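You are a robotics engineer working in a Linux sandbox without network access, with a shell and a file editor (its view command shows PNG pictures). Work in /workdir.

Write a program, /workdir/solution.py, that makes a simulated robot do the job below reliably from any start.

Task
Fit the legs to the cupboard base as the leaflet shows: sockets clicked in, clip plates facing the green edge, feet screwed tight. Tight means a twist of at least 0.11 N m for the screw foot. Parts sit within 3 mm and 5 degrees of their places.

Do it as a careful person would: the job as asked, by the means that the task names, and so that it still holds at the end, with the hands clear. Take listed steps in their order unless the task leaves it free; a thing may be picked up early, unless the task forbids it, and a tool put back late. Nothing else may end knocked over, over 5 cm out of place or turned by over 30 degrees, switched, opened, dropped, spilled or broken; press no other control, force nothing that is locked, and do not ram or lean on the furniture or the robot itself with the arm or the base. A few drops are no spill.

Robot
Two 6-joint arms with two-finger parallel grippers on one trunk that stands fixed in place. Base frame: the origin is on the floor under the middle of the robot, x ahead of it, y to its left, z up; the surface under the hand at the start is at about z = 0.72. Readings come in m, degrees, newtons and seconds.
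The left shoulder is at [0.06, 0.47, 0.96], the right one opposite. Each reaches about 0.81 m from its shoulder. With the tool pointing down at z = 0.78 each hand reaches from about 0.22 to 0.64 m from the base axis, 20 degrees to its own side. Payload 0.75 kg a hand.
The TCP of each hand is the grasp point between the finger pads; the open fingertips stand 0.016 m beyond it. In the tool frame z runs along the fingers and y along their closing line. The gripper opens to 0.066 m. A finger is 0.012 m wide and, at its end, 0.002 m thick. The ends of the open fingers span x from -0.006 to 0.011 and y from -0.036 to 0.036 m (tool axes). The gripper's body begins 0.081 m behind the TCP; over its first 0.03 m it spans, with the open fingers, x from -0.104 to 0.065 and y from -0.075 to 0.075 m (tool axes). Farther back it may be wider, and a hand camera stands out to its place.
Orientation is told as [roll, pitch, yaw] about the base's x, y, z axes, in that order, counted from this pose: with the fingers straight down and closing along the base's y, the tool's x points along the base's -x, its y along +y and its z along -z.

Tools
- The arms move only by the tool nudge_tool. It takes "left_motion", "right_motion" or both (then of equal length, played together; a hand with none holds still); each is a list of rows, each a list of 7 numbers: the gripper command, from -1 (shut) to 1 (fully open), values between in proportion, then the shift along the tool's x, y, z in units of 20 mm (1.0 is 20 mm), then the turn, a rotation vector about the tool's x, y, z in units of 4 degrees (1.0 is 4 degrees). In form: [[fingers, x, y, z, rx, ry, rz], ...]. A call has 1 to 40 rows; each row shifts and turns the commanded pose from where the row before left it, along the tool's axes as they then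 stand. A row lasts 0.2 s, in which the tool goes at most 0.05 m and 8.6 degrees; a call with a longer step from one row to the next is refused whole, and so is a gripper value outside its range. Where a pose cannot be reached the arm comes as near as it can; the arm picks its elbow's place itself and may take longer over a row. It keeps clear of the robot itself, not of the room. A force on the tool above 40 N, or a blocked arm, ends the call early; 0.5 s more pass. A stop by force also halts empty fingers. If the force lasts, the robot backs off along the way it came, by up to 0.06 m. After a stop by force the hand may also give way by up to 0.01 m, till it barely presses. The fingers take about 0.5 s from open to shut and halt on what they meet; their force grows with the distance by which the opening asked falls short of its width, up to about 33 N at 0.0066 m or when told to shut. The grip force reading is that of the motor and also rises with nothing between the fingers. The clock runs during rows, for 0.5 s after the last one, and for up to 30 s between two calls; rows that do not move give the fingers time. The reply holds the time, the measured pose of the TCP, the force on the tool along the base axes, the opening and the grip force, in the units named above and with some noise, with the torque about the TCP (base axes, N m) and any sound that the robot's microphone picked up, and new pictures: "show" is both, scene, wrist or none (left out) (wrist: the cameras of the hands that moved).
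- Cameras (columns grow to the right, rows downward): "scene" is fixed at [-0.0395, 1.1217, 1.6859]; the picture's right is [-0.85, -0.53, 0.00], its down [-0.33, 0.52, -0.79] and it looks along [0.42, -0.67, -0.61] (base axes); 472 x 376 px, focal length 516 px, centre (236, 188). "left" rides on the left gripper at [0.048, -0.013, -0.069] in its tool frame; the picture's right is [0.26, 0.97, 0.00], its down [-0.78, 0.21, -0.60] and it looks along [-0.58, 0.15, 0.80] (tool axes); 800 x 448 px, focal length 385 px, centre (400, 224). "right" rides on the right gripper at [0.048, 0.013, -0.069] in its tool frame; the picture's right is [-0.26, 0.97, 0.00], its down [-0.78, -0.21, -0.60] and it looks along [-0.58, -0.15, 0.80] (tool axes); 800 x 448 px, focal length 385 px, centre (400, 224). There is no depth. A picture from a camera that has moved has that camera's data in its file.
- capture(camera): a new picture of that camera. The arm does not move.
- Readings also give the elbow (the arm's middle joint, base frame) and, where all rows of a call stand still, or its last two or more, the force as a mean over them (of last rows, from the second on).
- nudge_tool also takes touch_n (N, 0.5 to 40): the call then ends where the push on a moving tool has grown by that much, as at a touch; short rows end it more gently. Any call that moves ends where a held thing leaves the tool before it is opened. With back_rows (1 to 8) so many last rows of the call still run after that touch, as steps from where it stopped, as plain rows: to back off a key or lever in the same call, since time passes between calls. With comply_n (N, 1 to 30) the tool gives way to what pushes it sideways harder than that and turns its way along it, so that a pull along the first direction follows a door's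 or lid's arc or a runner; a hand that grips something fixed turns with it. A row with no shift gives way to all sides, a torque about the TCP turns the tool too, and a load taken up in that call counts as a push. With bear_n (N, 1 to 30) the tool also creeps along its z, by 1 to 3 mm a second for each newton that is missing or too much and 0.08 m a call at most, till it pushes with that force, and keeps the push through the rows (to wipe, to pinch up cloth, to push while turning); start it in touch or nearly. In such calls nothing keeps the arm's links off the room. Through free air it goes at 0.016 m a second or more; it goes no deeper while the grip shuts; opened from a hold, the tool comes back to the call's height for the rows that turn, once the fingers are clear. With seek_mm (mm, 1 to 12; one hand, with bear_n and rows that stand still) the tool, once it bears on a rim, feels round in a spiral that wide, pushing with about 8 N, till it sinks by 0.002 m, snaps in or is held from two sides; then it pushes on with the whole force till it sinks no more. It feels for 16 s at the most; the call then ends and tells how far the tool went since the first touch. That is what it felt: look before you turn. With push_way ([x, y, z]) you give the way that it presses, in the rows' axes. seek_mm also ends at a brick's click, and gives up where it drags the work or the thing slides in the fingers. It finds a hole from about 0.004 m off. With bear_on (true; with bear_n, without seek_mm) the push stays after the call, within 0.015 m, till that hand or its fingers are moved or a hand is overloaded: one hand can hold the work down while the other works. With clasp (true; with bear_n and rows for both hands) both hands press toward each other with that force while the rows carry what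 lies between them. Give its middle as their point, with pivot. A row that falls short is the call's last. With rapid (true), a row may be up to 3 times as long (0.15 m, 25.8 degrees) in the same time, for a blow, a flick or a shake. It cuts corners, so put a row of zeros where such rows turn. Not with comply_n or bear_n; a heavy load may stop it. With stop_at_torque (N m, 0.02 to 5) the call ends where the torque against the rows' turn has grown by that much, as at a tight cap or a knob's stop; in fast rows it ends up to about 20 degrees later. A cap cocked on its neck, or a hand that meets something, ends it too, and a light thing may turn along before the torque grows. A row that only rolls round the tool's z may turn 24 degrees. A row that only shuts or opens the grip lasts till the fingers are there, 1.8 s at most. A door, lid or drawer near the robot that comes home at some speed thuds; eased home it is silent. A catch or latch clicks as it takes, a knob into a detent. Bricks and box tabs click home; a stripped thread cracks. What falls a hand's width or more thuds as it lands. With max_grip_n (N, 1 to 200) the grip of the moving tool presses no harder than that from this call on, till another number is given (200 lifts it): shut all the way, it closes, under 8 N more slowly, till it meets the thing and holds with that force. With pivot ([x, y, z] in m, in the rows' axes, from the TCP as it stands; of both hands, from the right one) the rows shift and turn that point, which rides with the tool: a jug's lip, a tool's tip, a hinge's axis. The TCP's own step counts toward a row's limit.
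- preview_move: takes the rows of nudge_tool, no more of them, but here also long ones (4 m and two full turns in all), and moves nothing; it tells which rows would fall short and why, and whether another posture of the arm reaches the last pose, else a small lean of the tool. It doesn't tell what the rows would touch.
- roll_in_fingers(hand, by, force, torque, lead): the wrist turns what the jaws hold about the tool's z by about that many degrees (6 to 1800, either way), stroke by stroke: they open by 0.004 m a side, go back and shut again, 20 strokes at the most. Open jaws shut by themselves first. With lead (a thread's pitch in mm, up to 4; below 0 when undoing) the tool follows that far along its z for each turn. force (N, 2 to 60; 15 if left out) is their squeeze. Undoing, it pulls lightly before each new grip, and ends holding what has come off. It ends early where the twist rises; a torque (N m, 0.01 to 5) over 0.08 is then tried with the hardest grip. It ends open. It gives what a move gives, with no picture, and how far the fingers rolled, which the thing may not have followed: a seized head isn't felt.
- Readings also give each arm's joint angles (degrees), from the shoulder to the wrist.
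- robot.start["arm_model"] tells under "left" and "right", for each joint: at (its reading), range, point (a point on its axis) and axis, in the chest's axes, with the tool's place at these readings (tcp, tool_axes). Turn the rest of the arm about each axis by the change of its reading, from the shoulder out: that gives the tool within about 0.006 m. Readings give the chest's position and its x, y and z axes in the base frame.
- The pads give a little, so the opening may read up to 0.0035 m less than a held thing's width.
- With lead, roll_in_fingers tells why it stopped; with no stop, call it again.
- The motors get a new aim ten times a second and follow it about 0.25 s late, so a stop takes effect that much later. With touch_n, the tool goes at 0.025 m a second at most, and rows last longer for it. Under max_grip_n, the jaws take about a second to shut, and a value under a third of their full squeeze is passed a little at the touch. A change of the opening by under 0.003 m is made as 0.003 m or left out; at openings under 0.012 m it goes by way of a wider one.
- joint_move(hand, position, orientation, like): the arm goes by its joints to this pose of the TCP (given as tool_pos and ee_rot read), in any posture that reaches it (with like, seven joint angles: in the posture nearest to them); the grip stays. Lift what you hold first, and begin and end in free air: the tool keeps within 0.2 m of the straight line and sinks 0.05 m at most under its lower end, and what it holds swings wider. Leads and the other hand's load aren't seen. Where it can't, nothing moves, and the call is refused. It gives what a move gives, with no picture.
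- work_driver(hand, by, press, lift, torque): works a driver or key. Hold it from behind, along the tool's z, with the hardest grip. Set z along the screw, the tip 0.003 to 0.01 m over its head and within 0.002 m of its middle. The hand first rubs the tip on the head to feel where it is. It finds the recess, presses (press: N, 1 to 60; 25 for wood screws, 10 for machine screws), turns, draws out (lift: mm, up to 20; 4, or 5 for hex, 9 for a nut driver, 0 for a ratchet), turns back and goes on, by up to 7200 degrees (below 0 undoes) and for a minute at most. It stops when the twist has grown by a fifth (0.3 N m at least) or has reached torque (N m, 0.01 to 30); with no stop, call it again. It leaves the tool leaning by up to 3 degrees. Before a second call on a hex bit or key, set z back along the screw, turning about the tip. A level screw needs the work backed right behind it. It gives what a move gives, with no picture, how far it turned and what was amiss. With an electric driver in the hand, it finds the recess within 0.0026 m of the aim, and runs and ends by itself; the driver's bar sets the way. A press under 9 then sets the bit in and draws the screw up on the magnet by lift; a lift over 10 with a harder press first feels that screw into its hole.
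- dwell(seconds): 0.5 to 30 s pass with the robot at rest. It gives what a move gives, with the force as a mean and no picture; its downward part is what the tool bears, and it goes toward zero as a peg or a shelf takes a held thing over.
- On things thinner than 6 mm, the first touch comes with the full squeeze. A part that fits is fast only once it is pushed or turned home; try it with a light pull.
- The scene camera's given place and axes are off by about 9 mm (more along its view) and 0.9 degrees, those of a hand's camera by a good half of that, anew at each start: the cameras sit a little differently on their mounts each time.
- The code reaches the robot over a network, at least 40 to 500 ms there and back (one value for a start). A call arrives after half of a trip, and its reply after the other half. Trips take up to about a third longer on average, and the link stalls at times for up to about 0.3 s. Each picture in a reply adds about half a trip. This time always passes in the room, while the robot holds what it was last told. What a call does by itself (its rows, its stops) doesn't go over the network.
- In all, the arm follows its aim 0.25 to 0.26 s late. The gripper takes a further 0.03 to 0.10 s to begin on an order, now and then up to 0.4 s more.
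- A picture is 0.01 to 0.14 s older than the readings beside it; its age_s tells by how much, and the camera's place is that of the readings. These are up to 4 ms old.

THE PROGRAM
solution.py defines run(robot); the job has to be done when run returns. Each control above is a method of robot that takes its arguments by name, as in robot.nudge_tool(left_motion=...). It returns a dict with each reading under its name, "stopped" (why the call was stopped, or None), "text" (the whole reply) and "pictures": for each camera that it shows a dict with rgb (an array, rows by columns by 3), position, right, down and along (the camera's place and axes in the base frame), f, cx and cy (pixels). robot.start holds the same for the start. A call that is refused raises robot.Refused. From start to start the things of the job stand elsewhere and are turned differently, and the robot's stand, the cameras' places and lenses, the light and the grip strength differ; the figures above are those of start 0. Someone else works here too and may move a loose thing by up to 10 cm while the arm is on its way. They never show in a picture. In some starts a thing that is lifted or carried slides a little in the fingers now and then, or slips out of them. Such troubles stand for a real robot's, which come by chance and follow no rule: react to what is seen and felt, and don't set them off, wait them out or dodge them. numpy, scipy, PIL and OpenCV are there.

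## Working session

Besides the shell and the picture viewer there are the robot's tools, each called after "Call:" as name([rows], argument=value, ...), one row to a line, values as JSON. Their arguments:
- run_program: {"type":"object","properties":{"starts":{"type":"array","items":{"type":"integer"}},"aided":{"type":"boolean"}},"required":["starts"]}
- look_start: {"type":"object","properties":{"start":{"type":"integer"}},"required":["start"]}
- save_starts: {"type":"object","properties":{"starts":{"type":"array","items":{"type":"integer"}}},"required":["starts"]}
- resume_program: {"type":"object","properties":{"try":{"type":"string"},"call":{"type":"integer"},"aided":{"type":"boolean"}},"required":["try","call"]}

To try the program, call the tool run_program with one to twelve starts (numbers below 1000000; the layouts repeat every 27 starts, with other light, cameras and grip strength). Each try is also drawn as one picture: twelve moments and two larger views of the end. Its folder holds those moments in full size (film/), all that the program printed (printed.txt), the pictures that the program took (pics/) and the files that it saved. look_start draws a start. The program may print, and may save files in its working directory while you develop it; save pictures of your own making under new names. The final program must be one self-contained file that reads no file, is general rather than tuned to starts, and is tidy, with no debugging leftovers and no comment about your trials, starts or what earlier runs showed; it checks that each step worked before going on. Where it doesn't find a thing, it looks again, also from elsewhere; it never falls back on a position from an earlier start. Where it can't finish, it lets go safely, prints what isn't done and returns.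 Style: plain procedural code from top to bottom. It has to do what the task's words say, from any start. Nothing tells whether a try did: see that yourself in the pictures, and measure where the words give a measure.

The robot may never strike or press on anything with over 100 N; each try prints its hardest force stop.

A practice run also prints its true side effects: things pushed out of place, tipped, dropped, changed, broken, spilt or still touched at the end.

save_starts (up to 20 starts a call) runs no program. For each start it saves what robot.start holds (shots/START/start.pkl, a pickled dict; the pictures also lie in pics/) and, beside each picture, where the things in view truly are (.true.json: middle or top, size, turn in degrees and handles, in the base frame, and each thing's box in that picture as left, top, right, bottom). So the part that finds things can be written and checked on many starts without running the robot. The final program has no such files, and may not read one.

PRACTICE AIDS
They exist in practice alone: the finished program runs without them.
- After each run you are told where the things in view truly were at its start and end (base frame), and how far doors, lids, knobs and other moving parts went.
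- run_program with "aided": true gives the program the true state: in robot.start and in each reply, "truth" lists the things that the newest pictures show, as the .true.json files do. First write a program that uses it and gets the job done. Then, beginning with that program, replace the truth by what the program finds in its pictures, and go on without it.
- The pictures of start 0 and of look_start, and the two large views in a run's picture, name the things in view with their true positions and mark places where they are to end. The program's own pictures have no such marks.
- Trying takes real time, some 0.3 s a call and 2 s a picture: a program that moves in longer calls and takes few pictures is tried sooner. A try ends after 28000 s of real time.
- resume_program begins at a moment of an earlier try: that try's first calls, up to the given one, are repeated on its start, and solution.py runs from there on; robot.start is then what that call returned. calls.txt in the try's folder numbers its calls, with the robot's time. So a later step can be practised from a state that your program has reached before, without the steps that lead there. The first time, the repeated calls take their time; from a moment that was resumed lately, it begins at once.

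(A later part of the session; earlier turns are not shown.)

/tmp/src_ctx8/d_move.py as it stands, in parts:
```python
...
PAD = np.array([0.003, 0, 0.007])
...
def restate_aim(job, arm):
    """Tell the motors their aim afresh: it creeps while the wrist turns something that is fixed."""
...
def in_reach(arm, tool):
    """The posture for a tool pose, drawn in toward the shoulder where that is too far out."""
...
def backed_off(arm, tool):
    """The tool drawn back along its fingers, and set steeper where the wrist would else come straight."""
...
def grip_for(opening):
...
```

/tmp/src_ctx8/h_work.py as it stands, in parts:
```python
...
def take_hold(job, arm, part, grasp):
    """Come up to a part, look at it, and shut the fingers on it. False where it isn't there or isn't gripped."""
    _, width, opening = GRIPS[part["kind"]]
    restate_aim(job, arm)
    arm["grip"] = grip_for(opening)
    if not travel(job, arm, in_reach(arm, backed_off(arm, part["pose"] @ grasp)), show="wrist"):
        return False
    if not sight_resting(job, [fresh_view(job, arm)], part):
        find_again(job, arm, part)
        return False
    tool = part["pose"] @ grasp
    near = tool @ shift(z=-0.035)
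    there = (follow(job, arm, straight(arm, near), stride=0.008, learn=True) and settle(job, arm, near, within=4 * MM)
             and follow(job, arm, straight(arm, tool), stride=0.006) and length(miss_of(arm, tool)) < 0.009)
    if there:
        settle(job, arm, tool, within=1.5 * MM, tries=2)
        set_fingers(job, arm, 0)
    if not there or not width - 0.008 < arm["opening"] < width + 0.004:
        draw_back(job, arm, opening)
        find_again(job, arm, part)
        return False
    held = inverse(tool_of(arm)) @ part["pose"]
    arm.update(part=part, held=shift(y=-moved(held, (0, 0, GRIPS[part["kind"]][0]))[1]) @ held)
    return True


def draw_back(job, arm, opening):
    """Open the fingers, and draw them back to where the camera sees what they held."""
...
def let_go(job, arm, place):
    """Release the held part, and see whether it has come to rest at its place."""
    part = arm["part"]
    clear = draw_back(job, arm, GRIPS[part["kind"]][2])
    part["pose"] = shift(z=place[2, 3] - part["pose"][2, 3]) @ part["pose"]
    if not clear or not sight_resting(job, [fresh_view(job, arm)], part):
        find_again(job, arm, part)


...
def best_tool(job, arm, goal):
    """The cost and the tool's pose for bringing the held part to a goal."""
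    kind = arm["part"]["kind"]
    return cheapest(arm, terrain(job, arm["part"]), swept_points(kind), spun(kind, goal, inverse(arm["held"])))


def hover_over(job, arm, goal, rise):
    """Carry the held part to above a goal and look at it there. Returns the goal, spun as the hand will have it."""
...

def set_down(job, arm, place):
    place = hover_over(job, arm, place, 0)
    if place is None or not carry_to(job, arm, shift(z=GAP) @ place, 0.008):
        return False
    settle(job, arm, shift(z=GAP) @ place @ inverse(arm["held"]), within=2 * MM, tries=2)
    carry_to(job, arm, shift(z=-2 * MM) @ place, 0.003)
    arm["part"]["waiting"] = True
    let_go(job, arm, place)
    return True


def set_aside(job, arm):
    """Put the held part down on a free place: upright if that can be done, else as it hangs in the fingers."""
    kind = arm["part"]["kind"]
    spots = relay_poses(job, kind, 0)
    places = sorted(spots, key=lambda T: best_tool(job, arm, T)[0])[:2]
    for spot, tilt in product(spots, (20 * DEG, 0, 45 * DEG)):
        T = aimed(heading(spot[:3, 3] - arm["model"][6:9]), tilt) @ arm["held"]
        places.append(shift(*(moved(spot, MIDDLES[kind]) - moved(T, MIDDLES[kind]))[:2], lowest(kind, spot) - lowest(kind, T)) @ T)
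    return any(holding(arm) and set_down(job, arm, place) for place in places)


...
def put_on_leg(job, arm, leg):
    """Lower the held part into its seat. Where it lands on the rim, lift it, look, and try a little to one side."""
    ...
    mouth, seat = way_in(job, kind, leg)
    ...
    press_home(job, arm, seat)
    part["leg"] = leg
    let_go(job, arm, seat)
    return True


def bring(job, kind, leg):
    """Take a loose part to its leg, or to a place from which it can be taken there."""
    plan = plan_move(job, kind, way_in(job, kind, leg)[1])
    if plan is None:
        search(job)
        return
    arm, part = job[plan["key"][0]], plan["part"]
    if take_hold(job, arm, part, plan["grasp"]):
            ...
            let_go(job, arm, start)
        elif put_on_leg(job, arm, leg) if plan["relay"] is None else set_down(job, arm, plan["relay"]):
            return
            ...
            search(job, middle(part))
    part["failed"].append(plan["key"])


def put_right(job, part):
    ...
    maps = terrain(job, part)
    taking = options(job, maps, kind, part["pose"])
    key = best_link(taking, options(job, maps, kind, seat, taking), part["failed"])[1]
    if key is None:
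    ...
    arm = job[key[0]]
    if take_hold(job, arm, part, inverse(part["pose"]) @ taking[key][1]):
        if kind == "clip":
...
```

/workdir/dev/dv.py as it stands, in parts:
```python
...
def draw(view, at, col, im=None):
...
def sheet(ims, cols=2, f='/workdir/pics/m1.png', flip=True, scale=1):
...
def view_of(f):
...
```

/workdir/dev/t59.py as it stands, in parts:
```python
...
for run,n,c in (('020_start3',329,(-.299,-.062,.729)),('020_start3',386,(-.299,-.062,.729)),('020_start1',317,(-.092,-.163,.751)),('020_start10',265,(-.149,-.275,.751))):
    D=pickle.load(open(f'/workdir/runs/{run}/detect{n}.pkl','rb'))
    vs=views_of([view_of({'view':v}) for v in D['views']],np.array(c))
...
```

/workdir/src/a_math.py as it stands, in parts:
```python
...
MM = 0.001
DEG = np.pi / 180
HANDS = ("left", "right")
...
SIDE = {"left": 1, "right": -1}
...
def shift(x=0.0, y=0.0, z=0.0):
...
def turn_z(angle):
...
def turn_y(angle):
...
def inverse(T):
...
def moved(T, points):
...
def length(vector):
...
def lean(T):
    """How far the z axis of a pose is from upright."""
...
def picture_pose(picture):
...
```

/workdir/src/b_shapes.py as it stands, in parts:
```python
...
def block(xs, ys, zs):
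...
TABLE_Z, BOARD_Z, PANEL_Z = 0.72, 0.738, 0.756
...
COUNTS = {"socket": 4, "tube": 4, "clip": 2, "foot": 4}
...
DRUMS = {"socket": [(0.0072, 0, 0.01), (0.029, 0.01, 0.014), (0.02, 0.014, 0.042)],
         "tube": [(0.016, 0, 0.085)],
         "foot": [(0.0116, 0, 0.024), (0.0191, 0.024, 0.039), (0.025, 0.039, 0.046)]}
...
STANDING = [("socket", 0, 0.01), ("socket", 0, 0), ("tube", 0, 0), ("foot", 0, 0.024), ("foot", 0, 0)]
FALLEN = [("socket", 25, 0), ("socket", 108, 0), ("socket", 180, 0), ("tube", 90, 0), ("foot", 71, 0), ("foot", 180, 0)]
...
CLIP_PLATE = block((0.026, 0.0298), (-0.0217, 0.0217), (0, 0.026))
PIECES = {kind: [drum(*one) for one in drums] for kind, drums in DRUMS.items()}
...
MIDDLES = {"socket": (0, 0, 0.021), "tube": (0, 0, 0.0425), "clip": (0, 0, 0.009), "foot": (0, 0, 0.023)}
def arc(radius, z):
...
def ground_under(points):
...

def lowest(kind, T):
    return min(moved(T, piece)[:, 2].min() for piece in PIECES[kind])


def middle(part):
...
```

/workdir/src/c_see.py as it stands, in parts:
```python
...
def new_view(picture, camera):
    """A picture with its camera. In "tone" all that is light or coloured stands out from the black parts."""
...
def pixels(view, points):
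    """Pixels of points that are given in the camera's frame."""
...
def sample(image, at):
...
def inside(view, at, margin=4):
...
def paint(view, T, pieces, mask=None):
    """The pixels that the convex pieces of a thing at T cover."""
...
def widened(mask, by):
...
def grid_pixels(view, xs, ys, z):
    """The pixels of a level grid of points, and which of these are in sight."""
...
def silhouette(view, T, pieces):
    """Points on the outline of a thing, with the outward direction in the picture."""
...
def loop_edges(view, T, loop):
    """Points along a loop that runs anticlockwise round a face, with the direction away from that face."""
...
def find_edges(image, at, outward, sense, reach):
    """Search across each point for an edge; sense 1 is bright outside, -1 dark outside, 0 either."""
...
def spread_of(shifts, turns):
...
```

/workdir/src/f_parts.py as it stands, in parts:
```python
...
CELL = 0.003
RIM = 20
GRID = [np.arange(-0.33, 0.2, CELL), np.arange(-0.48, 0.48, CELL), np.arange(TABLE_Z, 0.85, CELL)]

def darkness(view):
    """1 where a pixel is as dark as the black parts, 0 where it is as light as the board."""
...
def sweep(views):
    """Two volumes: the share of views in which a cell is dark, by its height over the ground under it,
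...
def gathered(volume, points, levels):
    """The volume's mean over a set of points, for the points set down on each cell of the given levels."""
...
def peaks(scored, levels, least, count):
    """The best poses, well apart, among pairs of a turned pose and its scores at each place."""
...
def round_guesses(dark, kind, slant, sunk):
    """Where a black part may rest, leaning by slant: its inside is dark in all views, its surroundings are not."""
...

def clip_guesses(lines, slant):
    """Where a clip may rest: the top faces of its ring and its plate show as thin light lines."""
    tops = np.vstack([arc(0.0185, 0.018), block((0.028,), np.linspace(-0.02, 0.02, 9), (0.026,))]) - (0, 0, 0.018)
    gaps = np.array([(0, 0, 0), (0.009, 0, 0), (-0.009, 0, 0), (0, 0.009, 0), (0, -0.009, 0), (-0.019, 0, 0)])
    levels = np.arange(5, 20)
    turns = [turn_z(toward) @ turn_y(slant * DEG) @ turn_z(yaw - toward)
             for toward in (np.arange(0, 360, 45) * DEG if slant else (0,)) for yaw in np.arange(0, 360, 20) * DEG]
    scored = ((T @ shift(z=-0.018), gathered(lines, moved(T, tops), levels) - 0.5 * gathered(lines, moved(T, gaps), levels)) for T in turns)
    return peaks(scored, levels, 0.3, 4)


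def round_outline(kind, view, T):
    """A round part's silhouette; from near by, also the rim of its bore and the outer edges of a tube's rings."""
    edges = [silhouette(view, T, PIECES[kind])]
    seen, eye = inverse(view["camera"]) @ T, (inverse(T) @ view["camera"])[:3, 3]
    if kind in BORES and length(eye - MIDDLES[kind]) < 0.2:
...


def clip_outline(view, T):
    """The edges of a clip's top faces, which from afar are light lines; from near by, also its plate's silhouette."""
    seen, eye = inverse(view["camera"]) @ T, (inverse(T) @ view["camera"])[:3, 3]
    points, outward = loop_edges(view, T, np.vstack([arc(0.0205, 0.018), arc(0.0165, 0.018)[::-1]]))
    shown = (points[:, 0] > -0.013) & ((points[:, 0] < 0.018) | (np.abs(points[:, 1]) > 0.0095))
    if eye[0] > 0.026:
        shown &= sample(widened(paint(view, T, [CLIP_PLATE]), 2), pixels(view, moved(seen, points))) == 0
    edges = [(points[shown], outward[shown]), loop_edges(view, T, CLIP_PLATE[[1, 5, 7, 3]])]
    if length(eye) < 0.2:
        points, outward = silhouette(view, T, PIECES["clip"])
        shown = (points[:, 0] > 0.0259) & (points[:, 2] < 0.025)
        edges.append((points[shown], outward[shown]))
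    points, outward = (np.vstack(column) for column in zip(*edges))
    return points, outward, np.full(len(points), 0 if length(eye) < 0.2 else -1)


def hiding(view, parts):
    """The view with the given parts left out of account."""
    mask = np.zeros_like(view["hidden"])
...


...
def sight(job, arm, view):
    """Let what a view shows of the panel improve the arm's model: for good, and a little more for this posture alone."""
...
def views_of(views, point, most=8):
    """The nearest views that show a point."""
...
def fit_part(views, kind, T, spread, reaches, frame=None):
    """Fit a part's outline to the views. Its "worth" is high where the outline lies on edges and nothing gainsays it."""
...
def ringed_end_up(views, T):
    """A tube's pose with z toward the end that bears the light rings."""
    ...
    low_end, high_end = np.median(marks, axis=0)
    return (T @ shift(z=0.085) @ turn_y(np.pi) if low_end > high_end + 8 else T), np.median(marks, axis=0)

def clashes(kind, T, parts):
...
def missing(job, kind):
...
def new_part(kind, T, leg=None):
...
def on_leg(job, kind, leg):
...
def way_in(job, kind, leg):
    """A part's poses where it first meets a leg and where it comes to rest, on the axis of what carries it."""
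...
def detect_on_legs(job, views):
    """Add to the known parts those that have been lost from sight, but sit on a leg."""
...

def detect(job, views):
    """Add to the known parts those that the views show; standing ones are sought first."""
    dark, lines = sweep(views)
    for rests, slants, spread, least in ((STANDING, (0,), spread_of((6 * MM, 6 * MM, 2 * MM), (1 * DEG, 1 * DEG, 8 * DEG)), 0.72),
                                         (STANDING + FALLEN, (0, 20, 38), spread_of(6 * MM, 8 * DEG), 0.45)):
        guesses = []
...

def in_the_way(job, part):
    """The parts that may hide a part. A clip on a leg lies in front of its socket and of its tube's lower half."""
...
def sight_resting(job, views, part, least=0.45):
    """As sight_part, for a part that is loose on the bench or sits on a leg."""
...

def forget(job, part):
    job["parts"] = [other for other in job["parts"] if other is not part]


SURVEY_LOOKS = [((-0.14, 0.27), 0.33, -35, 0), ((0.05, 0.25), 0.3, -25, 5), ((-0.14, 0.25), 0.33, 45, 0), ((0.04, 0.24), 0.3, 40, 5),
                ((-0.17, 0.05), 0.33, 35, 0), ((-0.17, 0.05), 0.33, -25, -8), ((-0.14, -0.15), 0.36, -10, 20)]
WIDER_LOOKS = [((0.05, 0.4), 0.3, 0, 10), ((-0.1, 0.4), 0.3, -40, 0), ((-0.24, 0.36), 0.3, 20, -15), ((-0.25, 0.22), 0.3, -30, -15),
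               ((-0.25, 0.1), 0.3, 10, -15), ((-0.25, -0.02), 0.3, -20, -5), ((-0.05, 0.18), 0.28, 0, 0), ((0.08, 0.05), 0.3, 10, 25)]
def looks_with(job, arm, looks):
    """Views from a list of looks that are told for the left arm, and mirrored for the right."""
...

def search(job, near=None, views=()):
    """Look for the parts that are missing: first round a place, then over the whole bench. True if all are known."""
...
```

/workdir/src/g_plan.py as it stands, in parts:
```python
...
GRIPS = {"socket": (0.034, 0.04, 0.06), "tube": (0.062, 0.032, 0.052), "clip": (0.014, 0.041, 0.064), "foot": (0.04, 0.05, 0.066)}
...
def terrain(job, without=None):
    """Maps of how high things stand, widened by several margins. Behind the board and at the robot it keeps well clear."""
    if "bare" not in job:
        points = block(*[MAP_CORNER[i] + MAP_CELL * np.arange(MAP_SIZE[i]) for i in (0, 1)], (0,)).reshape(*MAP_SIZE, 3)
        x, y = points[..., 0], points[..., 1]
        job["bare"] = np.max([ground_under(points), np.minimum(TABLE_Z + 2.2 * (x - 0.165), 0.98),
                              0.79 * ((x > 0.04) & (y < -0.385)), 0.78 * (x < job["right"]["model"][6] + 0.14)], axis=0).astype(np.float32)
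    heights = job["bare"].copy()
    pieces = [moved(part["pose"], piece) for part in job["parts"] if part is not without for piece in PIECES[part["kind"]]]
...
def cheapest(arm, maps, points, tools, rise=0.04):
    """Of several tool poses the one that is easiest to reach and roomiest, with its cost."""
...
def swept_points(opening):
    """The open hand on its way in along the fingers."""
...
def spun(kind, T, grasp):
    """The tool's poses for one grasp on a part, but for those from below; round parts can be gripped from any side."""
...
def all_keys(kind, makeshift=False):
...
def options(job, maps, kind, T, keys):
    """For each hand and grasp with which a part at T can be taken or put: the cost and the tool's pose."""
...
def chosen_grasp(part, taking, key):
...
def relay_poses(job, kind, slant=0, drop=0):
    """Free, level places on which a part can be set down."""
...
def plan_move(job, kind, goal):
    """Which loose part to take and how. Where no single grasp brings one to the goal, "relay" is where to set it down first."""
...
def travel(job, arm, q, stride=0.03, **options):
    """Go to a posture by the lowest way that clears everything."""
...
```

```bash
cd /workdir && python - <<'E'
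p='src/h_work.py'; s=open(p).read()
s=s.replace('''    _, width, opening = GRIPS[part["kind"]]
    restate_aim(job, arm)
    arm["grip"] = grip_for(opening)
    if not travel(job, arm, in_reach(arm, backed_off(arm, part["pose"] @ grasp)), show="wrist"):''','''    restate_aim(job, arm)
    arm["grip"] = grip_for(grasp["opening"])
    if not travel(job, arm, in_reach(arm, backed_off(arm, part["pose"] @ grasp["tool"])), show="wrist"):''')
s=s.replace('''    tool = part["pose"] @ grasp
''','''    tool = part["pose"] @ grasp["tool"]
''')
s=s.replace('''    if not there or not width - 0.008 < arm["opening"] < width + 0.004:
        draw_back(job, arm, opening)''','''    if not there or not -0.008 < arm["opening"] - grasp["width"] < 0.004:
        draw_back(job, arm, grasp["opening"])''')
s=s.replace('''    arm.update(part=part, held=shift(y=-moved(held, (0, 0, GRIPS[part["kind"]][0]))[1]) @ held)''','''    arm.update(part=part, grasp=grasp, held=shift(y=-moved(held @ grasp["tool"], PAD)[1]) @ held)''')
s=s.replace('''clear = draw_back(job, arm, GRIPS[part["kind"]][2])''','''clear = draw_back(job, arm, arm["grasp"]["opening"])''')
s=s.replace('''    kind = arm["part"]["kind"]
    return cheapest(arm, terrain(job, arm["part"]), swept_points(kind), spun(kind, goal, inverse(arm["held"])))''','''    tools = spun(arm["part"]["kind"], goal, inverse(arm["held"]))
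    return cheapest(arm, terrain(job, arm["part"]), swept_points(arm["grasp"]["opening"]), tools)''')
s=s.replace('''def set_down(job, arm, place):
    place = hover_over(job, arm, place, 0)
''','''def set_down(job, arm, place, tumbles=False):
    """Put the held part down at a place. One that is to tumble over from there is looked for afresh."""
    part, place = arm["part"], hover_over(job, arm, place, 0)
''')
s=s.replace('''    arm["part"]["waiting"] = True
    let_go(job, arm, place)
    return True
''','''    part["waiting"] = True
    if tumbles:
        draw_back(job, arm, arm["grasp"]["opening"])
        forget(job, part)
        search(job, middle(part))
    else:
        let_go(job, arm, place)
    return True
''')
s=s.replace("spots = relay_poses(job, kind, 0)","spots = relay_poses(job, kind)")
s=s.replace('''set_down(job, arm, plan["relay"]):''','''set_down(job, arm, plan["relay"], plan["drop"] > 0):''')
s=s.replace('''    """Take a loose part to its leg, or to a place from which it can be taken there."""
    plan = plan_move(job, kind, way_in(job, kind, leg)[1])
    if plan is None:
        search(job)
        return
''','''    """Take a loose part to its leg, or to a place from which it can be taken there. False if there is none to take."""
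    plan = plan_move(job, kind, way_in(job, kind, leg)[1])
    if plan is None:
        search(job)
        return False
''')
s=s.replace('''plan["drop"] > 0):
            return
''','''plan["drop"] > 0):
            return True
''')
s=s.replace('''    part["failed"].append(plan["key"])
''','''    part["failed"].append(plan["key"])
    return True
''')
s=s.replace('''    taking = options(job, maps, kind, part["pose"])
''','''    taking = options(job, maps, kind, part["pose"], all_keys(kind))
''')
s=s.replace('''take_hold(job, arm, part, inverse(part["pose"]) @ taking[key][1]):''','''take_hold(job, arm, part, chosen_grasp(part, taking, key)):''')
s=s.replace('''    part["leg"] = leg
    let_go''','''    part.update(leg=leg, failed=[])
    let_go''')
s=s.replace('''        forget(job, part)
        search(job, middle(part))


def holding''','''        forget(job, part)
        search(job, middle(part))
        if part["leg"] is not None and on_leg(job, part["kind"], part["leg"]):
            on_leg(job, part["kind"], part["leg"]).update(fast=part["fast"], failed=part["failed"])


def holding''')
open(p,'w').write(s)

p='src/f_parts.py'; s=open(p).read()
a=s.index("def clip_guesses"); b=s.index("def round_outline")
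s=s[:a]+'''def clip_guesses(lines, slant):
    """Where a clip may rest: the upper faces of its ring and its plate show as thin light lines."""
    ring_z, plate_z = (0.018, 0.026) if slant < 90 else (0, 0)
    tops = np.vstack([arc(0.0185, 0), block((0.028,), np.linspace(-0.02, 0.02, 9), (plate_z - ring_z,))])
    gaps = np.array([(0, 0, 0), (0.009, 0, 0), (-0.009, 0, 0), (0, 0.009, 0), (0, -0.009, 0), (-0.019, 0, 0)])
    levels = np.arange(5, 24)
    turns = [turn_z(toward) @ turn_y(slant * DEG) @ turn_z(yaw - toward)
             for toward in (np.arange(0, 360, 45) * DEG if 0 < slant < 90 else (0,)) for yaw in np.arange(0, 360, 20) * DEG]
    if slant > 90:
        turns = [turn_z(yaw) @ turn_y(-slant * DEG) for yaw in np.arange(0, 360, 20) * DEG]
    scored = ((T @ shift(z=-ring_z), gathered(lines, moved(T, tops), levels) - 0.5 * gathered(lines, moved(T, gaps), levels)) for T in turns)
    return peaks(scored, levels, 0.3, 4)


'''+s[b:]
s=s.replace('''    turns = [turn_z(toward) @ turn_y(slant * DEG) @ turn_z(yaw - toward)
             for toward in (np.arange(0, 360, 45) * DEG if 0 < slant < 90 else (0,)) for yaw in np.arange(0, 360, 20) * DEG]
    if slant > 90:
        turns = [turn_z(yaw) @ turn_y(-slant * DEG) for yaw in np.arange(0, 360, 20) * DEG]
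''','''    turns = [turn_z(yaw - spin) @ turn_y(-slant * DEG) @ turn_z(spin)
             for spin in (np.arange(0, 360, 45) * DEG if 0 < slant < 90 else (0,)) for yaw in np.arange(0, 360, 20) * DEG]
''')
a=s.index("def clip_outline"); b=s.index("def hiding")
s=s[:a]+'''def clip_outline(view, T):
    """The edges of a clip's upper faces, which from afar are light lines; from near by, also its plate's silhouette."""
    seen, eye = inverse(view["camera"]) @ T, (inverse(T) @ view["camera"])[:3, 3]
    z, way, plate = (0.018, 1, CLIP_PLATE[[1, 5, 7, 3]]) if eye[2] > 0 else (0, -1, CLIP_PLATE[[2, 6, 4, 0]])
    points, outward = loop_edges(view, T, np.vstack([arc(0.0205, z), arc(0.0165, z)[::-1]])[::way])
    shown = (points[:, 0] > -0.013) & ((points[:, 0] < 0.018) | (np.abs(points[:, 1]) > 0.0095))
    if eye[0] > 0.026 and eye[2] > 0:
        shown &= sample(widened(paint(view, T, [CLIP_PLATE]), 2), pixels(view, moved(seen, points))) == 0
    edges = [(points[shown], outward[shown]), loop_edges(view, T, plate)]
    if length(eye) < 0.2:
        points, outward = silhouette(view, T, PIECES["clip"])
        shown = (points[:, 0] > 0.0259) & (np.abs(points[:, 2] - plate[0, 2]) > 0.001)
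        edges.append((points[shown], outward[shown]))
    points, outward = (np.vstack(column) for column in zip(*edges))
    return points, outward, np.full(len(points), 0 if length(eye) < 0.2 else -1)


'''+s[b:]
s=s.replace("((STANDING, (0,), spread_of","((STANDING, (0, 170), spread_of").replace("(STANDING + FALLEN, (0, 20, 38),","(STANDING + FALLEN, (0, 20, 38, 56, 170),")
open(p,'w').write(s)
E
cd dev; cat > t62.py <<'E'
from dv import *
import dv,sys
# replay saved detections
import re
files=[f for a in sys.argv[1:] for f in sorted(glob.glob(f'/workdir/runs/{a}.pkl'))]
old=fit_part; FP=[]
def fp(views,kind,T,spread,reaches,frame=None):
    r=old(views,kind,T,spread,reaches,frame)
    if reaches==(5,3,3): FP.append((kind,r))
    return r
dv.fit_part=fp
H3={'socket':(0,0,.021),'tube':(0,0,.0425),'foot':(0,0,.023),'clip':(.0065,0,.013)}
for f in files:
    D=pickle.load(open(f,'rb')); job=D['job']; job['parts']=list(D['before']); n=len(job['parts'])
    if not any(missing(job,k) for k in COUNTS): continue
    vs=[view_of({'view':v}) for v in D['views']]; FP.clear(); t0=time.time(); miss=[k for k in COUNTS if missing(job,k)]; detect(job,vs)
    print(f[14:],len(vs),miss,'%.0fs'%(time.time()-t0))
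    for p in job['parts'][n:]:
        c=moved(p['pose'],H3[p['kind']]); t=min([t for t in D['truth'] if t[0]==p['kind']],key=lambda t:length(t[1]-c))
        print('   NEW',p['kind'],(c*1e3).round(),'lean %.0f'%(lean(p['pose'])/DEG),'true',(t[1]*1e3).round(),t[3])
    print('     ',*[f"{k[0]}{(moved(r['pose'],H3[k])*1e3).round().astype(int)}l{lean(r['pose'])/DEG:.0f}w{r['worth']:.2f}" for k,r in sorted(FP,key=lambda a:-a[1]['worth'])[:6]])
E
python t62.py 020_start3/detect329 020_start1/detect317 020_start10/detect265 020_start10/detect283 020_start10/detect1867 020_start3/detect{405,439,584,600,1095}; ls ../runs/019_start5/*.pkl | tr '\n' ' '
```

```text
020_start3/detect329.pkl 6 ['clip'] 1s
   NEW clip [-299.  -61.  729.] lean 170 true [-299.  -62.  729.] 170
      c[-299  -61  729]l170w0.95 c[-299  -60  734]l1w0.74 c[ 42 -28 733]l0w0.32
020_start1/detect317.pkl 6 ['clip'] 1s
   NEW clip [ -92. -163.  751.] lean 1 true [ -92. -163.  751.] 0
      c[ -92 -163  751]l1w0.97 c[ -95 -162  747]l170w0.74 c[-116 -164  770]l1w0.37 c[-135   68  763]l170w0.36
020_start10/detect265.pkl 6 ['clip'] 1s
   NEW clip [-150. -275.  751.] lean 1 true [-149. -275.  751.] 0
      c[-150 -275  751]l1w0.93 c[-151 -274  745]l170w0.70
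020_start10/detect283.pkl 6 ['clip'] 1s
   NEW clip [-143. -271.  751.] lean 1 true [-142. -271.  751.] 0
      c[-143 -271  751]l1w0.95 c[-143 -270  745]l170w0.73
020_start10/detect1867.pkl 20 ['clip'] 10s
   NEW clip [138. 326. 779.] lean 163 true [-103.   88.  801.] 0
      c[138 326 779]l163w0.50 c[143 332 780]l25w0.49 c[172 316 772]l20w0.48 c[132 311 784]l5w0.46 c[ 110 -444  769]l20w0.46 c[168 335 786]l9w0.44
020_start3/detect405.pkl 6 ['foot'] 1s
     
020_start3/detect439.pkl 36 ['foot'] 4s
   NEW foot [ 161. -462.  730.] lean 76 true [ 320. -383.  738.] 70
      f[ 161 -462  730]l76w0.45 f[ 178 -475  720]l0w0.31
020_start3/detect584.pkl 6 ['foot'] 2s
   NEW foot [-301. -103.  739.] lean 70 true [-301. -104.  738.] 71
      f[-301 -103  739]l70w0.73 f[-311 -108  717]l13w0.53 f[-312 -102  742]l0w0.41 f[-309 -103  737]l4w0.38 f[-309 -116  743]l167w0.34 f[-310  -86  735]l68w0.34
020_start3/detect600.pkl 20 ['foot'] 3s
   NEW foot [ 163. -467.  713.] lean 13 true [ 320. -383.  738.] 70
      f[ 163 -467  713]l13w0.48 f[ 162 -465  717]l0w0.38
020_start3/detect1095.pkl 36 ['foot'] 3s
   NEW foot [ 164. -463.  729.] lean 78 true [ 320. -383.  738.] 70
      f[ 164 -463  729]l78w0.47 f[ 168 -460  712]l11w0.46 f[ 162 -458  717]l0w0.36
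../runs/019_start5/log.pkl ../runs/019_start5/state110.pkl ../runs/019_start5/state154.pkl ../runs/019_start5/state177.pkl ../runs/019_start5/state210.pkl ../runs/019_start5/state229.pkl ../runs/019_start5/state253.pkl ../runs/019_start5/state272.pkl ../runs/019_start5/state309.pkl ../runs/019_start5/state33.pkl ../runs/019_start5/state74.pkl 
```

```bash
cd /workdir && ls shots | wc -l; ls shots/3 shots/3/pics; cd dev; cat > t63.py <<'E'
from dv import *
ims=[]
YB={0:.11,18:.11,**{k:-.04 for k in(3,9,14,22,23,24)},**{k:-.09 for k in(4,5,10,13)}}
for s in (0,1,2,3,4,5,7,9,12,18,22,25):
    st=pickle.load(open(f'/workdir/shots/{s}/start.pkl','rb')); p=st['pictures']['scene']
    v=new_view(p,shift(-.54,-YB.get(s,.01))@picture_pose(p))
    xs,ys=np.arange(.45,-.45,-.003),np.arange(.6,-.6,-.003)
    at,seen=grid_pixels(v,xs,ys,.72); im=(sample(np.asarray(p['rgb']),at)*seen[...,None]).astype('uint8')
    for x in (.165,.26,-.33): im[int((.45-x)/.003),::4]=(255,0,0)
    for y in (.37,-.37,0): im[::4,int((.6-y)/.003)]=(255,0,0)
    ims.append(im)
sheet(ims,4,flip=False)
E
python t63.py
```

```text
27
shots/3:
pics
start.pkl

shots/3/pics:
000_left.json
000_left.png
000_left.true.json
000_right.json
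000_right.png
000_right.true.json
000_scene.json
000_scene.png
000_scene.true.json
```

View /workdir/pics/m1.png

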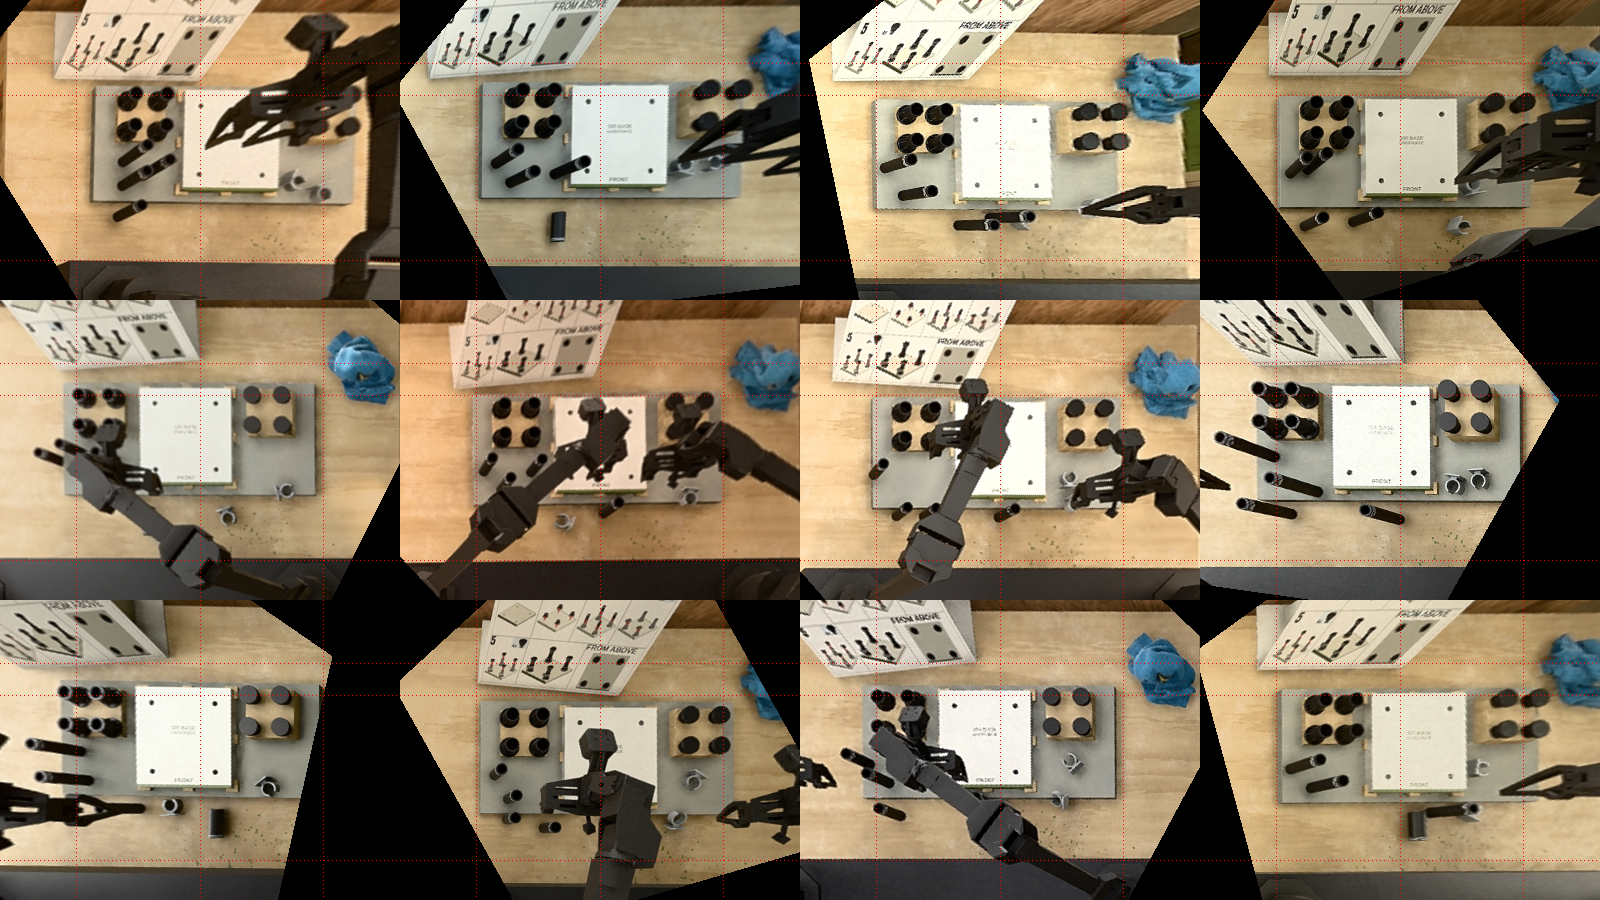

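```bash
cd /workdir && python - <<'E'
p='src/b_shapes.py'; s=open(p).read()
s=s.replace('''def lowest(kind, T):''','''def clutter_at(points):
    """How high the hands stay over the leaflet's stand, the far end of the bench and the rag."""
    x, y = points[..., 0], points[..., 1]
    return np.maximum(np.minimum(TABLE_Z + 2.2 * (x - np.where(y > -0.08, 0.17, 0.3)), 0.98), 0.79 * ((x > 0.04) & (y < -0.385)))


def lowest(kind, T):''')
open(p,'w').write(s)
p='src/g_plan.py'; s=open(p).read()
a=s.index('''        x, y = points[..., 0], points[..., 1]
        job["bare"]'''); b=s.index('''    heights = job["bare"].copy()''')
s=s[:a]+'''        at_robot = 0.78 * (points[..., 0] < job["right"]["model"][6] + 0.14)
        job["bare"] = np.max([ground_under(points), clutter_at(points), at_robot], axis=0).astype(np.float32)
'''+s[b:]
s=s.replace("widened by several margins. Behind the board and at the robot it keeps well clear.","widened by several margins.")
open(p,'w').write(s)
p='src/f_parts.py'; s=open(p).read()
s=s.replace("GRID = [np.arange(-0.33, 0.2, CELL)","GRID = [np.arange(-0.34, 0.26, CELL)")
a=s.index("def detect(job"); b=s.index("def in_the_way")
s=s[:a]+'''def detect(job, views, least):
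    """Add to the known parts those that the views show; standing ones are sought first. Returns where fainter ones may be."""
    dark, lines = sweep(views)
    for rests, slants, spread, enough in ((STANDING, (0, 170), spread_of((6 * MM, 6 * MM, 2 * MM), (1 * DEG, 1 * DEG, 8 * DEG)), 0.76),
                                          (STANDING + FALLEN, (0, 20, 38, 56, 170), spread_of(6 * MM, 8 * DEG), least)):
        guesses, tried, hints = [], [], []
        if any(missing(job, kind) for kind in DRUMS):
            guesses += [(rest[0], T) for rest in rests for T in round_guesses(dark, *rest)]
        if missing(job, "clip"):
            guesses += [("clip", T) for slant in slants for T in clip_guesses(lines, slant)]
        for kind, T in guesses:
            near = views_of(views, moved(T, MIDDLES[kind]))
            if len(near) >= 2 and not clashes(kind, T, job["parts"]) and clutter_at(moved(T, MIDDLES[kind])) < 0.785:
                near = [hiding(view, job["parts"]) for view in near]
                found = fit_part(near, kind, T, spread, (9, 5, 3))
                if found["worth"] > 0.25:
                    tried.append((fit_part(near, kind, found["pose"], spread, (5, 3, 3)), kind, near))
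        taken = list(job["parts"])
        for found, kind, near in sorted(tried, key=lambda one: -one[0]["worth"]):
            part = new_part(kind, ringed_end_up(near, found["pose"]) if kind == "tube" else found["pose"])
            if not clashes(kind, part["pose"], taken):
                taken.append(part)
                if missing(job, kind) and found["worth"] > enough:
                    job["parts"].append(part)
                elif missing(job, kind):
                    hints.append(middle(part))
    return hints


'''+s[b:]
s=s.replace("if low_end > high_end + 8 else T), np.median(marks, axis=0)","if low_end > high_end + 8 else T").replace("return (T @ shift(z=0.085)","return T @ shift(z=0.085)")
a=s.index("def search(job")
s=s[:a]+'''def looks_about(point):
    return [(hand, [((point[0], point[1] * SIDE[hand]), 0.32, turn, tilt) for turn, tilt in ((-40, 0), (0, 15), (45, 0))])
            for hand in HANDS if point[1] * SIDE[hand] > -0.12]


def search(job, near=None, views=()):
    """Look for the parts that are missing: round a place, then over the whole bench, and from near by at what may be one."""
    views, visited = list(views), [] if near is None else [near]
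    rounds = [looks_about(point) for point in visited] + [[(hand, looks) for hand in HANDS] for looks in (SURVEY_LOOKS, WIDER_LOOKS)]
    while rounds:
        for hand, looks in rounds.pop(0):
            views += looks_with(job, job[hand], looks)
        for part in job["parts"]:
            shown = views_of(views, middle(part))
            if part["leg"] is None and len(shown) > 2 and not sight_resting(job, shown, part):
                forget(job, part)
        detect_on_legs(job, views)
        hints = [hint for hint in detect(job, views, 0.6) if all(length(hint - point) > 0.06 for point in visited)]
        if not any(missing(job, kind) for kind in COUNTS):
            return
        if hints and len(visited) < 4:
            visited.append(hints[0])
            rounds.insert(0, looks_about(hints[0]))
    detect(job, views, 0.45)
'''
open(p,'w').write(s)
E
cd dev; cat t28.py | head -40; grep -n "ringed_end_up\|= search\|if search\|not search" ../src/*.py
```

```text
import dv
from dv import *
def err(S,kind,T):
    c=moved(T,MIDDLES[kind] if kind!='clip' else (0.0065,0,.013)); t=min([t for t in S['things'] if t[0]==kind],key=lambda t:length(t[1]-c))
    return (c-t[1])*1e3,t
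_fp=dv.fit_part; W={}
def fp(*a,**k):
    f=_fp(*a,**k); W[id(f['pose'])]=f; return f
dv.fit_part=fp
for s in [int(a) for a in sys.argv[1:]] or ALL:
    S=recal(s); job={'parts':[]}; acc=[]; t0=time.time(); detect(job,S['views'])
    for p in job['parts']:
        T=p['pose']; kind=p['kind']; e,t=err(S,kind,T); w=W.get(id(T),{'worth':-1})['worth']
        acc.append(f"{kind[0]}{w:.2f}/{length(e):.0f}"+(f"/l{lean(T)/DEG:.0f}v{t[3]}" if abs(lean(T)/DEG-t[3])>3 or t[3] else '')+(f"/y{wrapped(heading(T[:3,0])-(t[2]-90)*DEG)/DEG:.0f}" if kind=='clip' else ''))
    print(s,len(acc),'%.1fs'%(time.time()-t0),*sorted(acc))
../src/f_parts.py:192:def ringed_end_up(views, T):
../src/f_parts.py:260:            part = new_part(kind, ringed_end_up(near, found["pose"]) if kind == "tube" else found["pose"])
```

```bash
cd /workdir/dev; sed -i "s/detect(job,S\['views'\])/print(len(detect(job,S['views'],.6)),end=' ')/" t28.py; sed -i "s/detect(job,vs)/hints=detect(job,vs,.6); print('hints',[(h*1e3).round().astype(int).tolist() for h in hints[:3]])/; s/^    vs=\[view_of({'view':v}) for v in D\['views'\]\];/    vs=[view_of({'view':v}) for v in D['views']]; [sight(job,job[v['hand']],v) for v in vs];/" t62.py; (python t28.py | sed -E 's/ [a-z](0\.(8|9)[0-9]|1.00|-1.00)\/[0-2]\b//g' > /tmp/a.txt) & python t62.py 020_start3/detect{205,221,439,600} 020_start10/detect{113,1825,1712} 020_start1/detect{352,371,387,176} '020_start4/detect*' > /tmp/b.txt; wait; cat /tmp/a.txt; cut -c1-170 /tmp/b.txt
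```

```text
0 0 14 5.7s/y-0/y-0
0 1 14 5.5s/y0/y0/l90v90
0 3 14 5.3s/y0/y0 t0.76/0 t0.77/1
0 4 14 5.7s/y0/y1/l91v90
0 5 14 6.0s/y-0/y0 t0.74/1
0 8 14 4.2s/y-0/y-0 t0.78/1
2 12 13 5.8s/y0/y0 t0.79/0
0 18 14 11.6s/l32v30/y-0/y0 t0.78/0
0 22 14 11.0s/l38v39/y-1/y0 s0.79/1 s0.79/1 t0.74/0 t0.79/1
0 23 14 5.8s/y-0/y0/l90v90
0 24 14 10.7s c0.70/2/l41v42/y2/y-0 t0.77/0 t0.78/0 t0.78/1
0 26 14 10.5s/l30v29/y-4/l34v35/y0 t0.78/0
hints [[-82, 316, 754]]
020_start3/detect205.pkl 6 ['tube'] 2s
      f[-103  274  742]l6w0.36 t[-82 316 754]l88w0.31 f[-95 287 754]l69w0.30 s[-102  273  749]l0w0.30 f[-103  278  738]l0w0.28
hints [[-115, 268, 756], [-81, 315, 759]]
020_start3/detect221.pkl 20 ['tube'] 3s
      t[-115  268  756]l79w0.32 f[-107  278  754]l68w0.29 t[-81 315 759]l85w0.28 f[-92 296 740]l0w0.26 f[-73 309 759]l0w0.26 f[-104  280  759]l174w0.25
hints []
020_start3/detect439.pkl 36 ['foot'] 3s
     
hints []
020_start3/detect600.pkl 20 ['foot'] 2s
     
hints []
020_start10/detect113.pkl 6 ['socket', 'tube'] 1s
   NEW tube [-213.   55.  763.] lean 0 true [-213.   55.  762.] 0
   NEW tube [-202.  127.  763.] lean 0 true [-202.  127.  762.] 0
   NEW socket [ 10.  82. 777.] lean 1 true [  9.  82. 777.] 0
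      t[-213   55  763]l0w0.88 t[-202  127  763]l0w0.88 s[ 10  82 777]l1w0.88 s[ 11  81 774]l0w0.61 f[  5  83 755]l0w0.31
hints []
020_start10/detect1825.pkl 6 ['foot'] 1s
   NEW foot [-182.  135.  739.] lean 71 true [-183.  136.  738.] 70
      f[-182  135  739]l71w0.80 f[-184  131  746]l172w0.53 f[-182  127  718]l12w0.51 s[-184  127  725]l6w0.42 f[-184  124  718]l0w0.42 t[-166  111  734]l92w0.37
hints []
020_start10/detect1712.pkl 6 ['foot'] 1s
   NEW foot [  70. -227.  782.] lean 71 true [  70. -226.  782.] 70
      f[  70 -227  782]l71w0.89 f[  72 -232  789]l174w0.51 f[  66 -229  764]l0w0.43 f[  65 -230  768]l4w0.41 f[  73 -249  783]l68w0.34 f[  67 -229  781]l8w0.27
hints []
020_start1/detect352.pkl 6 ['foot'] 1s
   NEW foot [ 110. -213.  777.] lean 21 true [ 110. -212.  778.] 26
      f[ 110 -213  777]l21w0.70 f[ 114 -215  772]l13w0.51 f[ 106 -222  785]l0w0.37 f[ 115 -225  783]l68w0.30
hints [[25, -333, 761]]
020_start1/detect371.pkl 6 ['foot'] 1s
      f[  25 -333  761]l68w0.38 t[  36 -318  753]l89w0.25 f[  17 -322  737]l2w0.23
hints [[32, -349, 738]]
020_start1/detect387.pkl 20 ['foot'] 2s
      f[  32 -349  738]l6w0.41 f[  40 -352  753]l62w0.39 f[  29 -324  753]l72w0.38 f[  32 -353  759]l164w0.35 f[  33 -347  738]l0w0.34 s[  23 -339  755]l32w0.26
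hints []
020_start1/detect176.pkl 6 ['tube'] 1s
     
hints []
020_start4/detect162.pkl 6 ['socket'] 1s
   NEW socket [113. 194. 771.] lean 19 true [113. 193. 772.] 18
      s[113 194 771]l19w0.85 s[113 194 771]l19w0.84 f[164 177 719]l9w0.54 f[121 193 757]l16w0.51 f[164 177 718]l0w0.44 f[122 192 762]l72w0.44
hints []
020_start4/detect199.pkl 6 ['tube'] 1s
     
hints [[-96, 267, 751]]
020_start4/detect215.pkl 20 ['tube'] 2s
      t[-96 267 751]l93w0.54 f[-112  282  736]l9w0.39 s[-87 242 742]l8w0.33 f[-88 264 762]l175w0.33 f[-87 245 737]l0w0.32 s[-114  282  747]l3w0.32
hints []
020_start4/detect279.pkl 6 ['tube'] 1s
      f[-62 281 736]l5w0.60 f[-63 282 737]l0w0.57
hints [[-87, 268, 755]]
020_start4/detect295.pkl 20 ['tube'] 3s
   NEW tube [-243.  121.  737.] lean 89 true [-243.  121.  736.] 90
      t[-243  121  737]l91w0.74 f[-152  256  741]l8w0.51 t[-138  240  751]l93w0.48 f[-157  245  751]l10w0.48 f[-149  256  738]l0w0.48 f[-220  116  718]l10w0.41
hints [[-80, 255, 757]]
020_start4/detect313.pkl 36 ['tube'] 5s
   NEW tube [-243.  121.  737.] lean 90 true [-243.  121.  736.] 90
   NEW tube [-134.  245.  754.] lean 90 true [-133.  244.  754.] 90
      t[-243  121  737]l90w0.69 t[-134  245  754]l90w0.63 f[-151  258  739]l10w0.42 f[-151  255  739]l0w0.41 f[-156  252  748]l14w0.41 t[-80 255 757]l93w0.39
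hints []
020_start4/detect388.pkl 14 ['tube'] 2s
   NEW tube [-83. 242. 754.] lean 90 true [-83. 242. 754.] 90
      t[-83 242 754]l90w0.74 f[-53 255 747]l175w0.50 f[-61 248 739]l14w0.36 f[-65 252 740]l0w0.33 f[-86 235 737]l0w0.32 f[-86 235 737]l3w0.32
hints []
020_start4/detect424.pkl 6 ['clip'] 1s
   NEW clip [-116. -202.  751.] lean 1 true [-116. -203.  751.] 0
      c[-116 -202  751]l1w0.97 c[-118 -201  746]l170w0.81 c[-121   -1  756]l170w0.31 c[-106    4  739]l0w0.31
hints []
020_start4/detect440.pkl 6 ['clip'] 1s
   NEW clip [-115. -192.  750.] lean 0 true [-116. -193.  751.] 0
      c[-115 -192  750]l0w0.96 c[-117 -191  746]l169w0.78 c[-121    5  756]l170w0.31
hints []
020_start4/detect493.pkl 6 ['foot'] 1s
   NEW foot [ 203. -290.  742.] lean 179 true [ 202. -291.  743.] 180
      f[ 203 -290  742]l179w0.98 f[ 207 -296  713]l3w0.38 f[ 200 -295  720]l0w0.35
hints []
020_start4/detect612.pkl 6 ['foot'] 1s
   NEW foot [ 98.   6. 774.] lean 70 true [ 97.   5. 774.] 70
      f[ 98   6 774]l70w0.93 f[100   0 749]l7w0.44 s[ 99  -4 763]l17w0.41 f[ 87 -11 770]l6w0.36 f[ 96  -4 755]l0w0.36 s[ 97   2 776]l5w0.29
```

```bash
cd /workdir/dev; cat > t64.py <<'E'
from dv import *
ims=[]
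for run,n,kind,c in (('020_start3',239,'tube',(-.123,.277)),('020_start4',313,'tube',(-.133,.244)),('020_start1',387,'foot',(.036,-.338))):
    D=pickle.load(open(f'/workdir/runs/{run}/detect{n}.pkl','rb')); job=D['job']
    part=min([p for p in D['after'] if p['kind']==kind],key=lambda p:length(middle(p)[:2]-c)); T=part['pose']
    vs=[view_of({'view':v}) for v in D['views']]; [sight(job,job[v['hand']],v) for v in vs]
    vs=[hiding(v,[p for p in D['after'] if p is not part]) for v in views_of(vs,middle(part))]
    r=fit_part(vs,kind,T,spread_of(6*MM,8*DEG),(9,5,3,3)); T=r['pose']; print(r['worth'],r['share'],moved(T,MIDDLES[kind]))
    for v in vs[:5]:
        p,o,s=round_outline(kind,v,T); at=pixels(v,moved(inverse(v['camera'])@T,p)); keep=inside(v,at)&(sample(v['hidden'],at)==0)
        off,st=find_edges(v['tone'],at[keep],o[keep],s[keep],3); good=(st>4)&(abs(off)<2)
        im=np.ascontiguousarray(v['rgb'].copy()); HW=80
        cc=np.clip(pixels(v,moved(inverse(v['camera'])@T,MIDDLES[kind])).astype(int),(HW,HW),(800-HW,448-HW))
        cut=lambda im:cv2.resize(im[cc[1]-HW:cc[1]+HW,cc[0]-HW:cc[0]+HW],None,fx=2,fy=2,interpolation=cv2.INTER_CUBIC)
        im=cut(im); at=(at-(cc-HW))*2+.5
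        draw(v,at[keep][good],(0,255,0),im); draw(v,at[keep][~good],(255,0,0),im); ims.append(np.vstack([cv2.resize(np.repeat(cut((255*darkness(v)).astype('uint8'))[...,None],3,2),(320,160)),im]))
sheet(ims,5)
E
python t64.py
```

```text
0.5987261146496815 0.8009554140127388 [-0.127  0.269  0.755]
0.6410684474123539 0.7479131886477463 [-0.134  0.245  0.754]
0.8675799086757991 0.8812785388127854 [ 0.036 -0.338  0.756]
```

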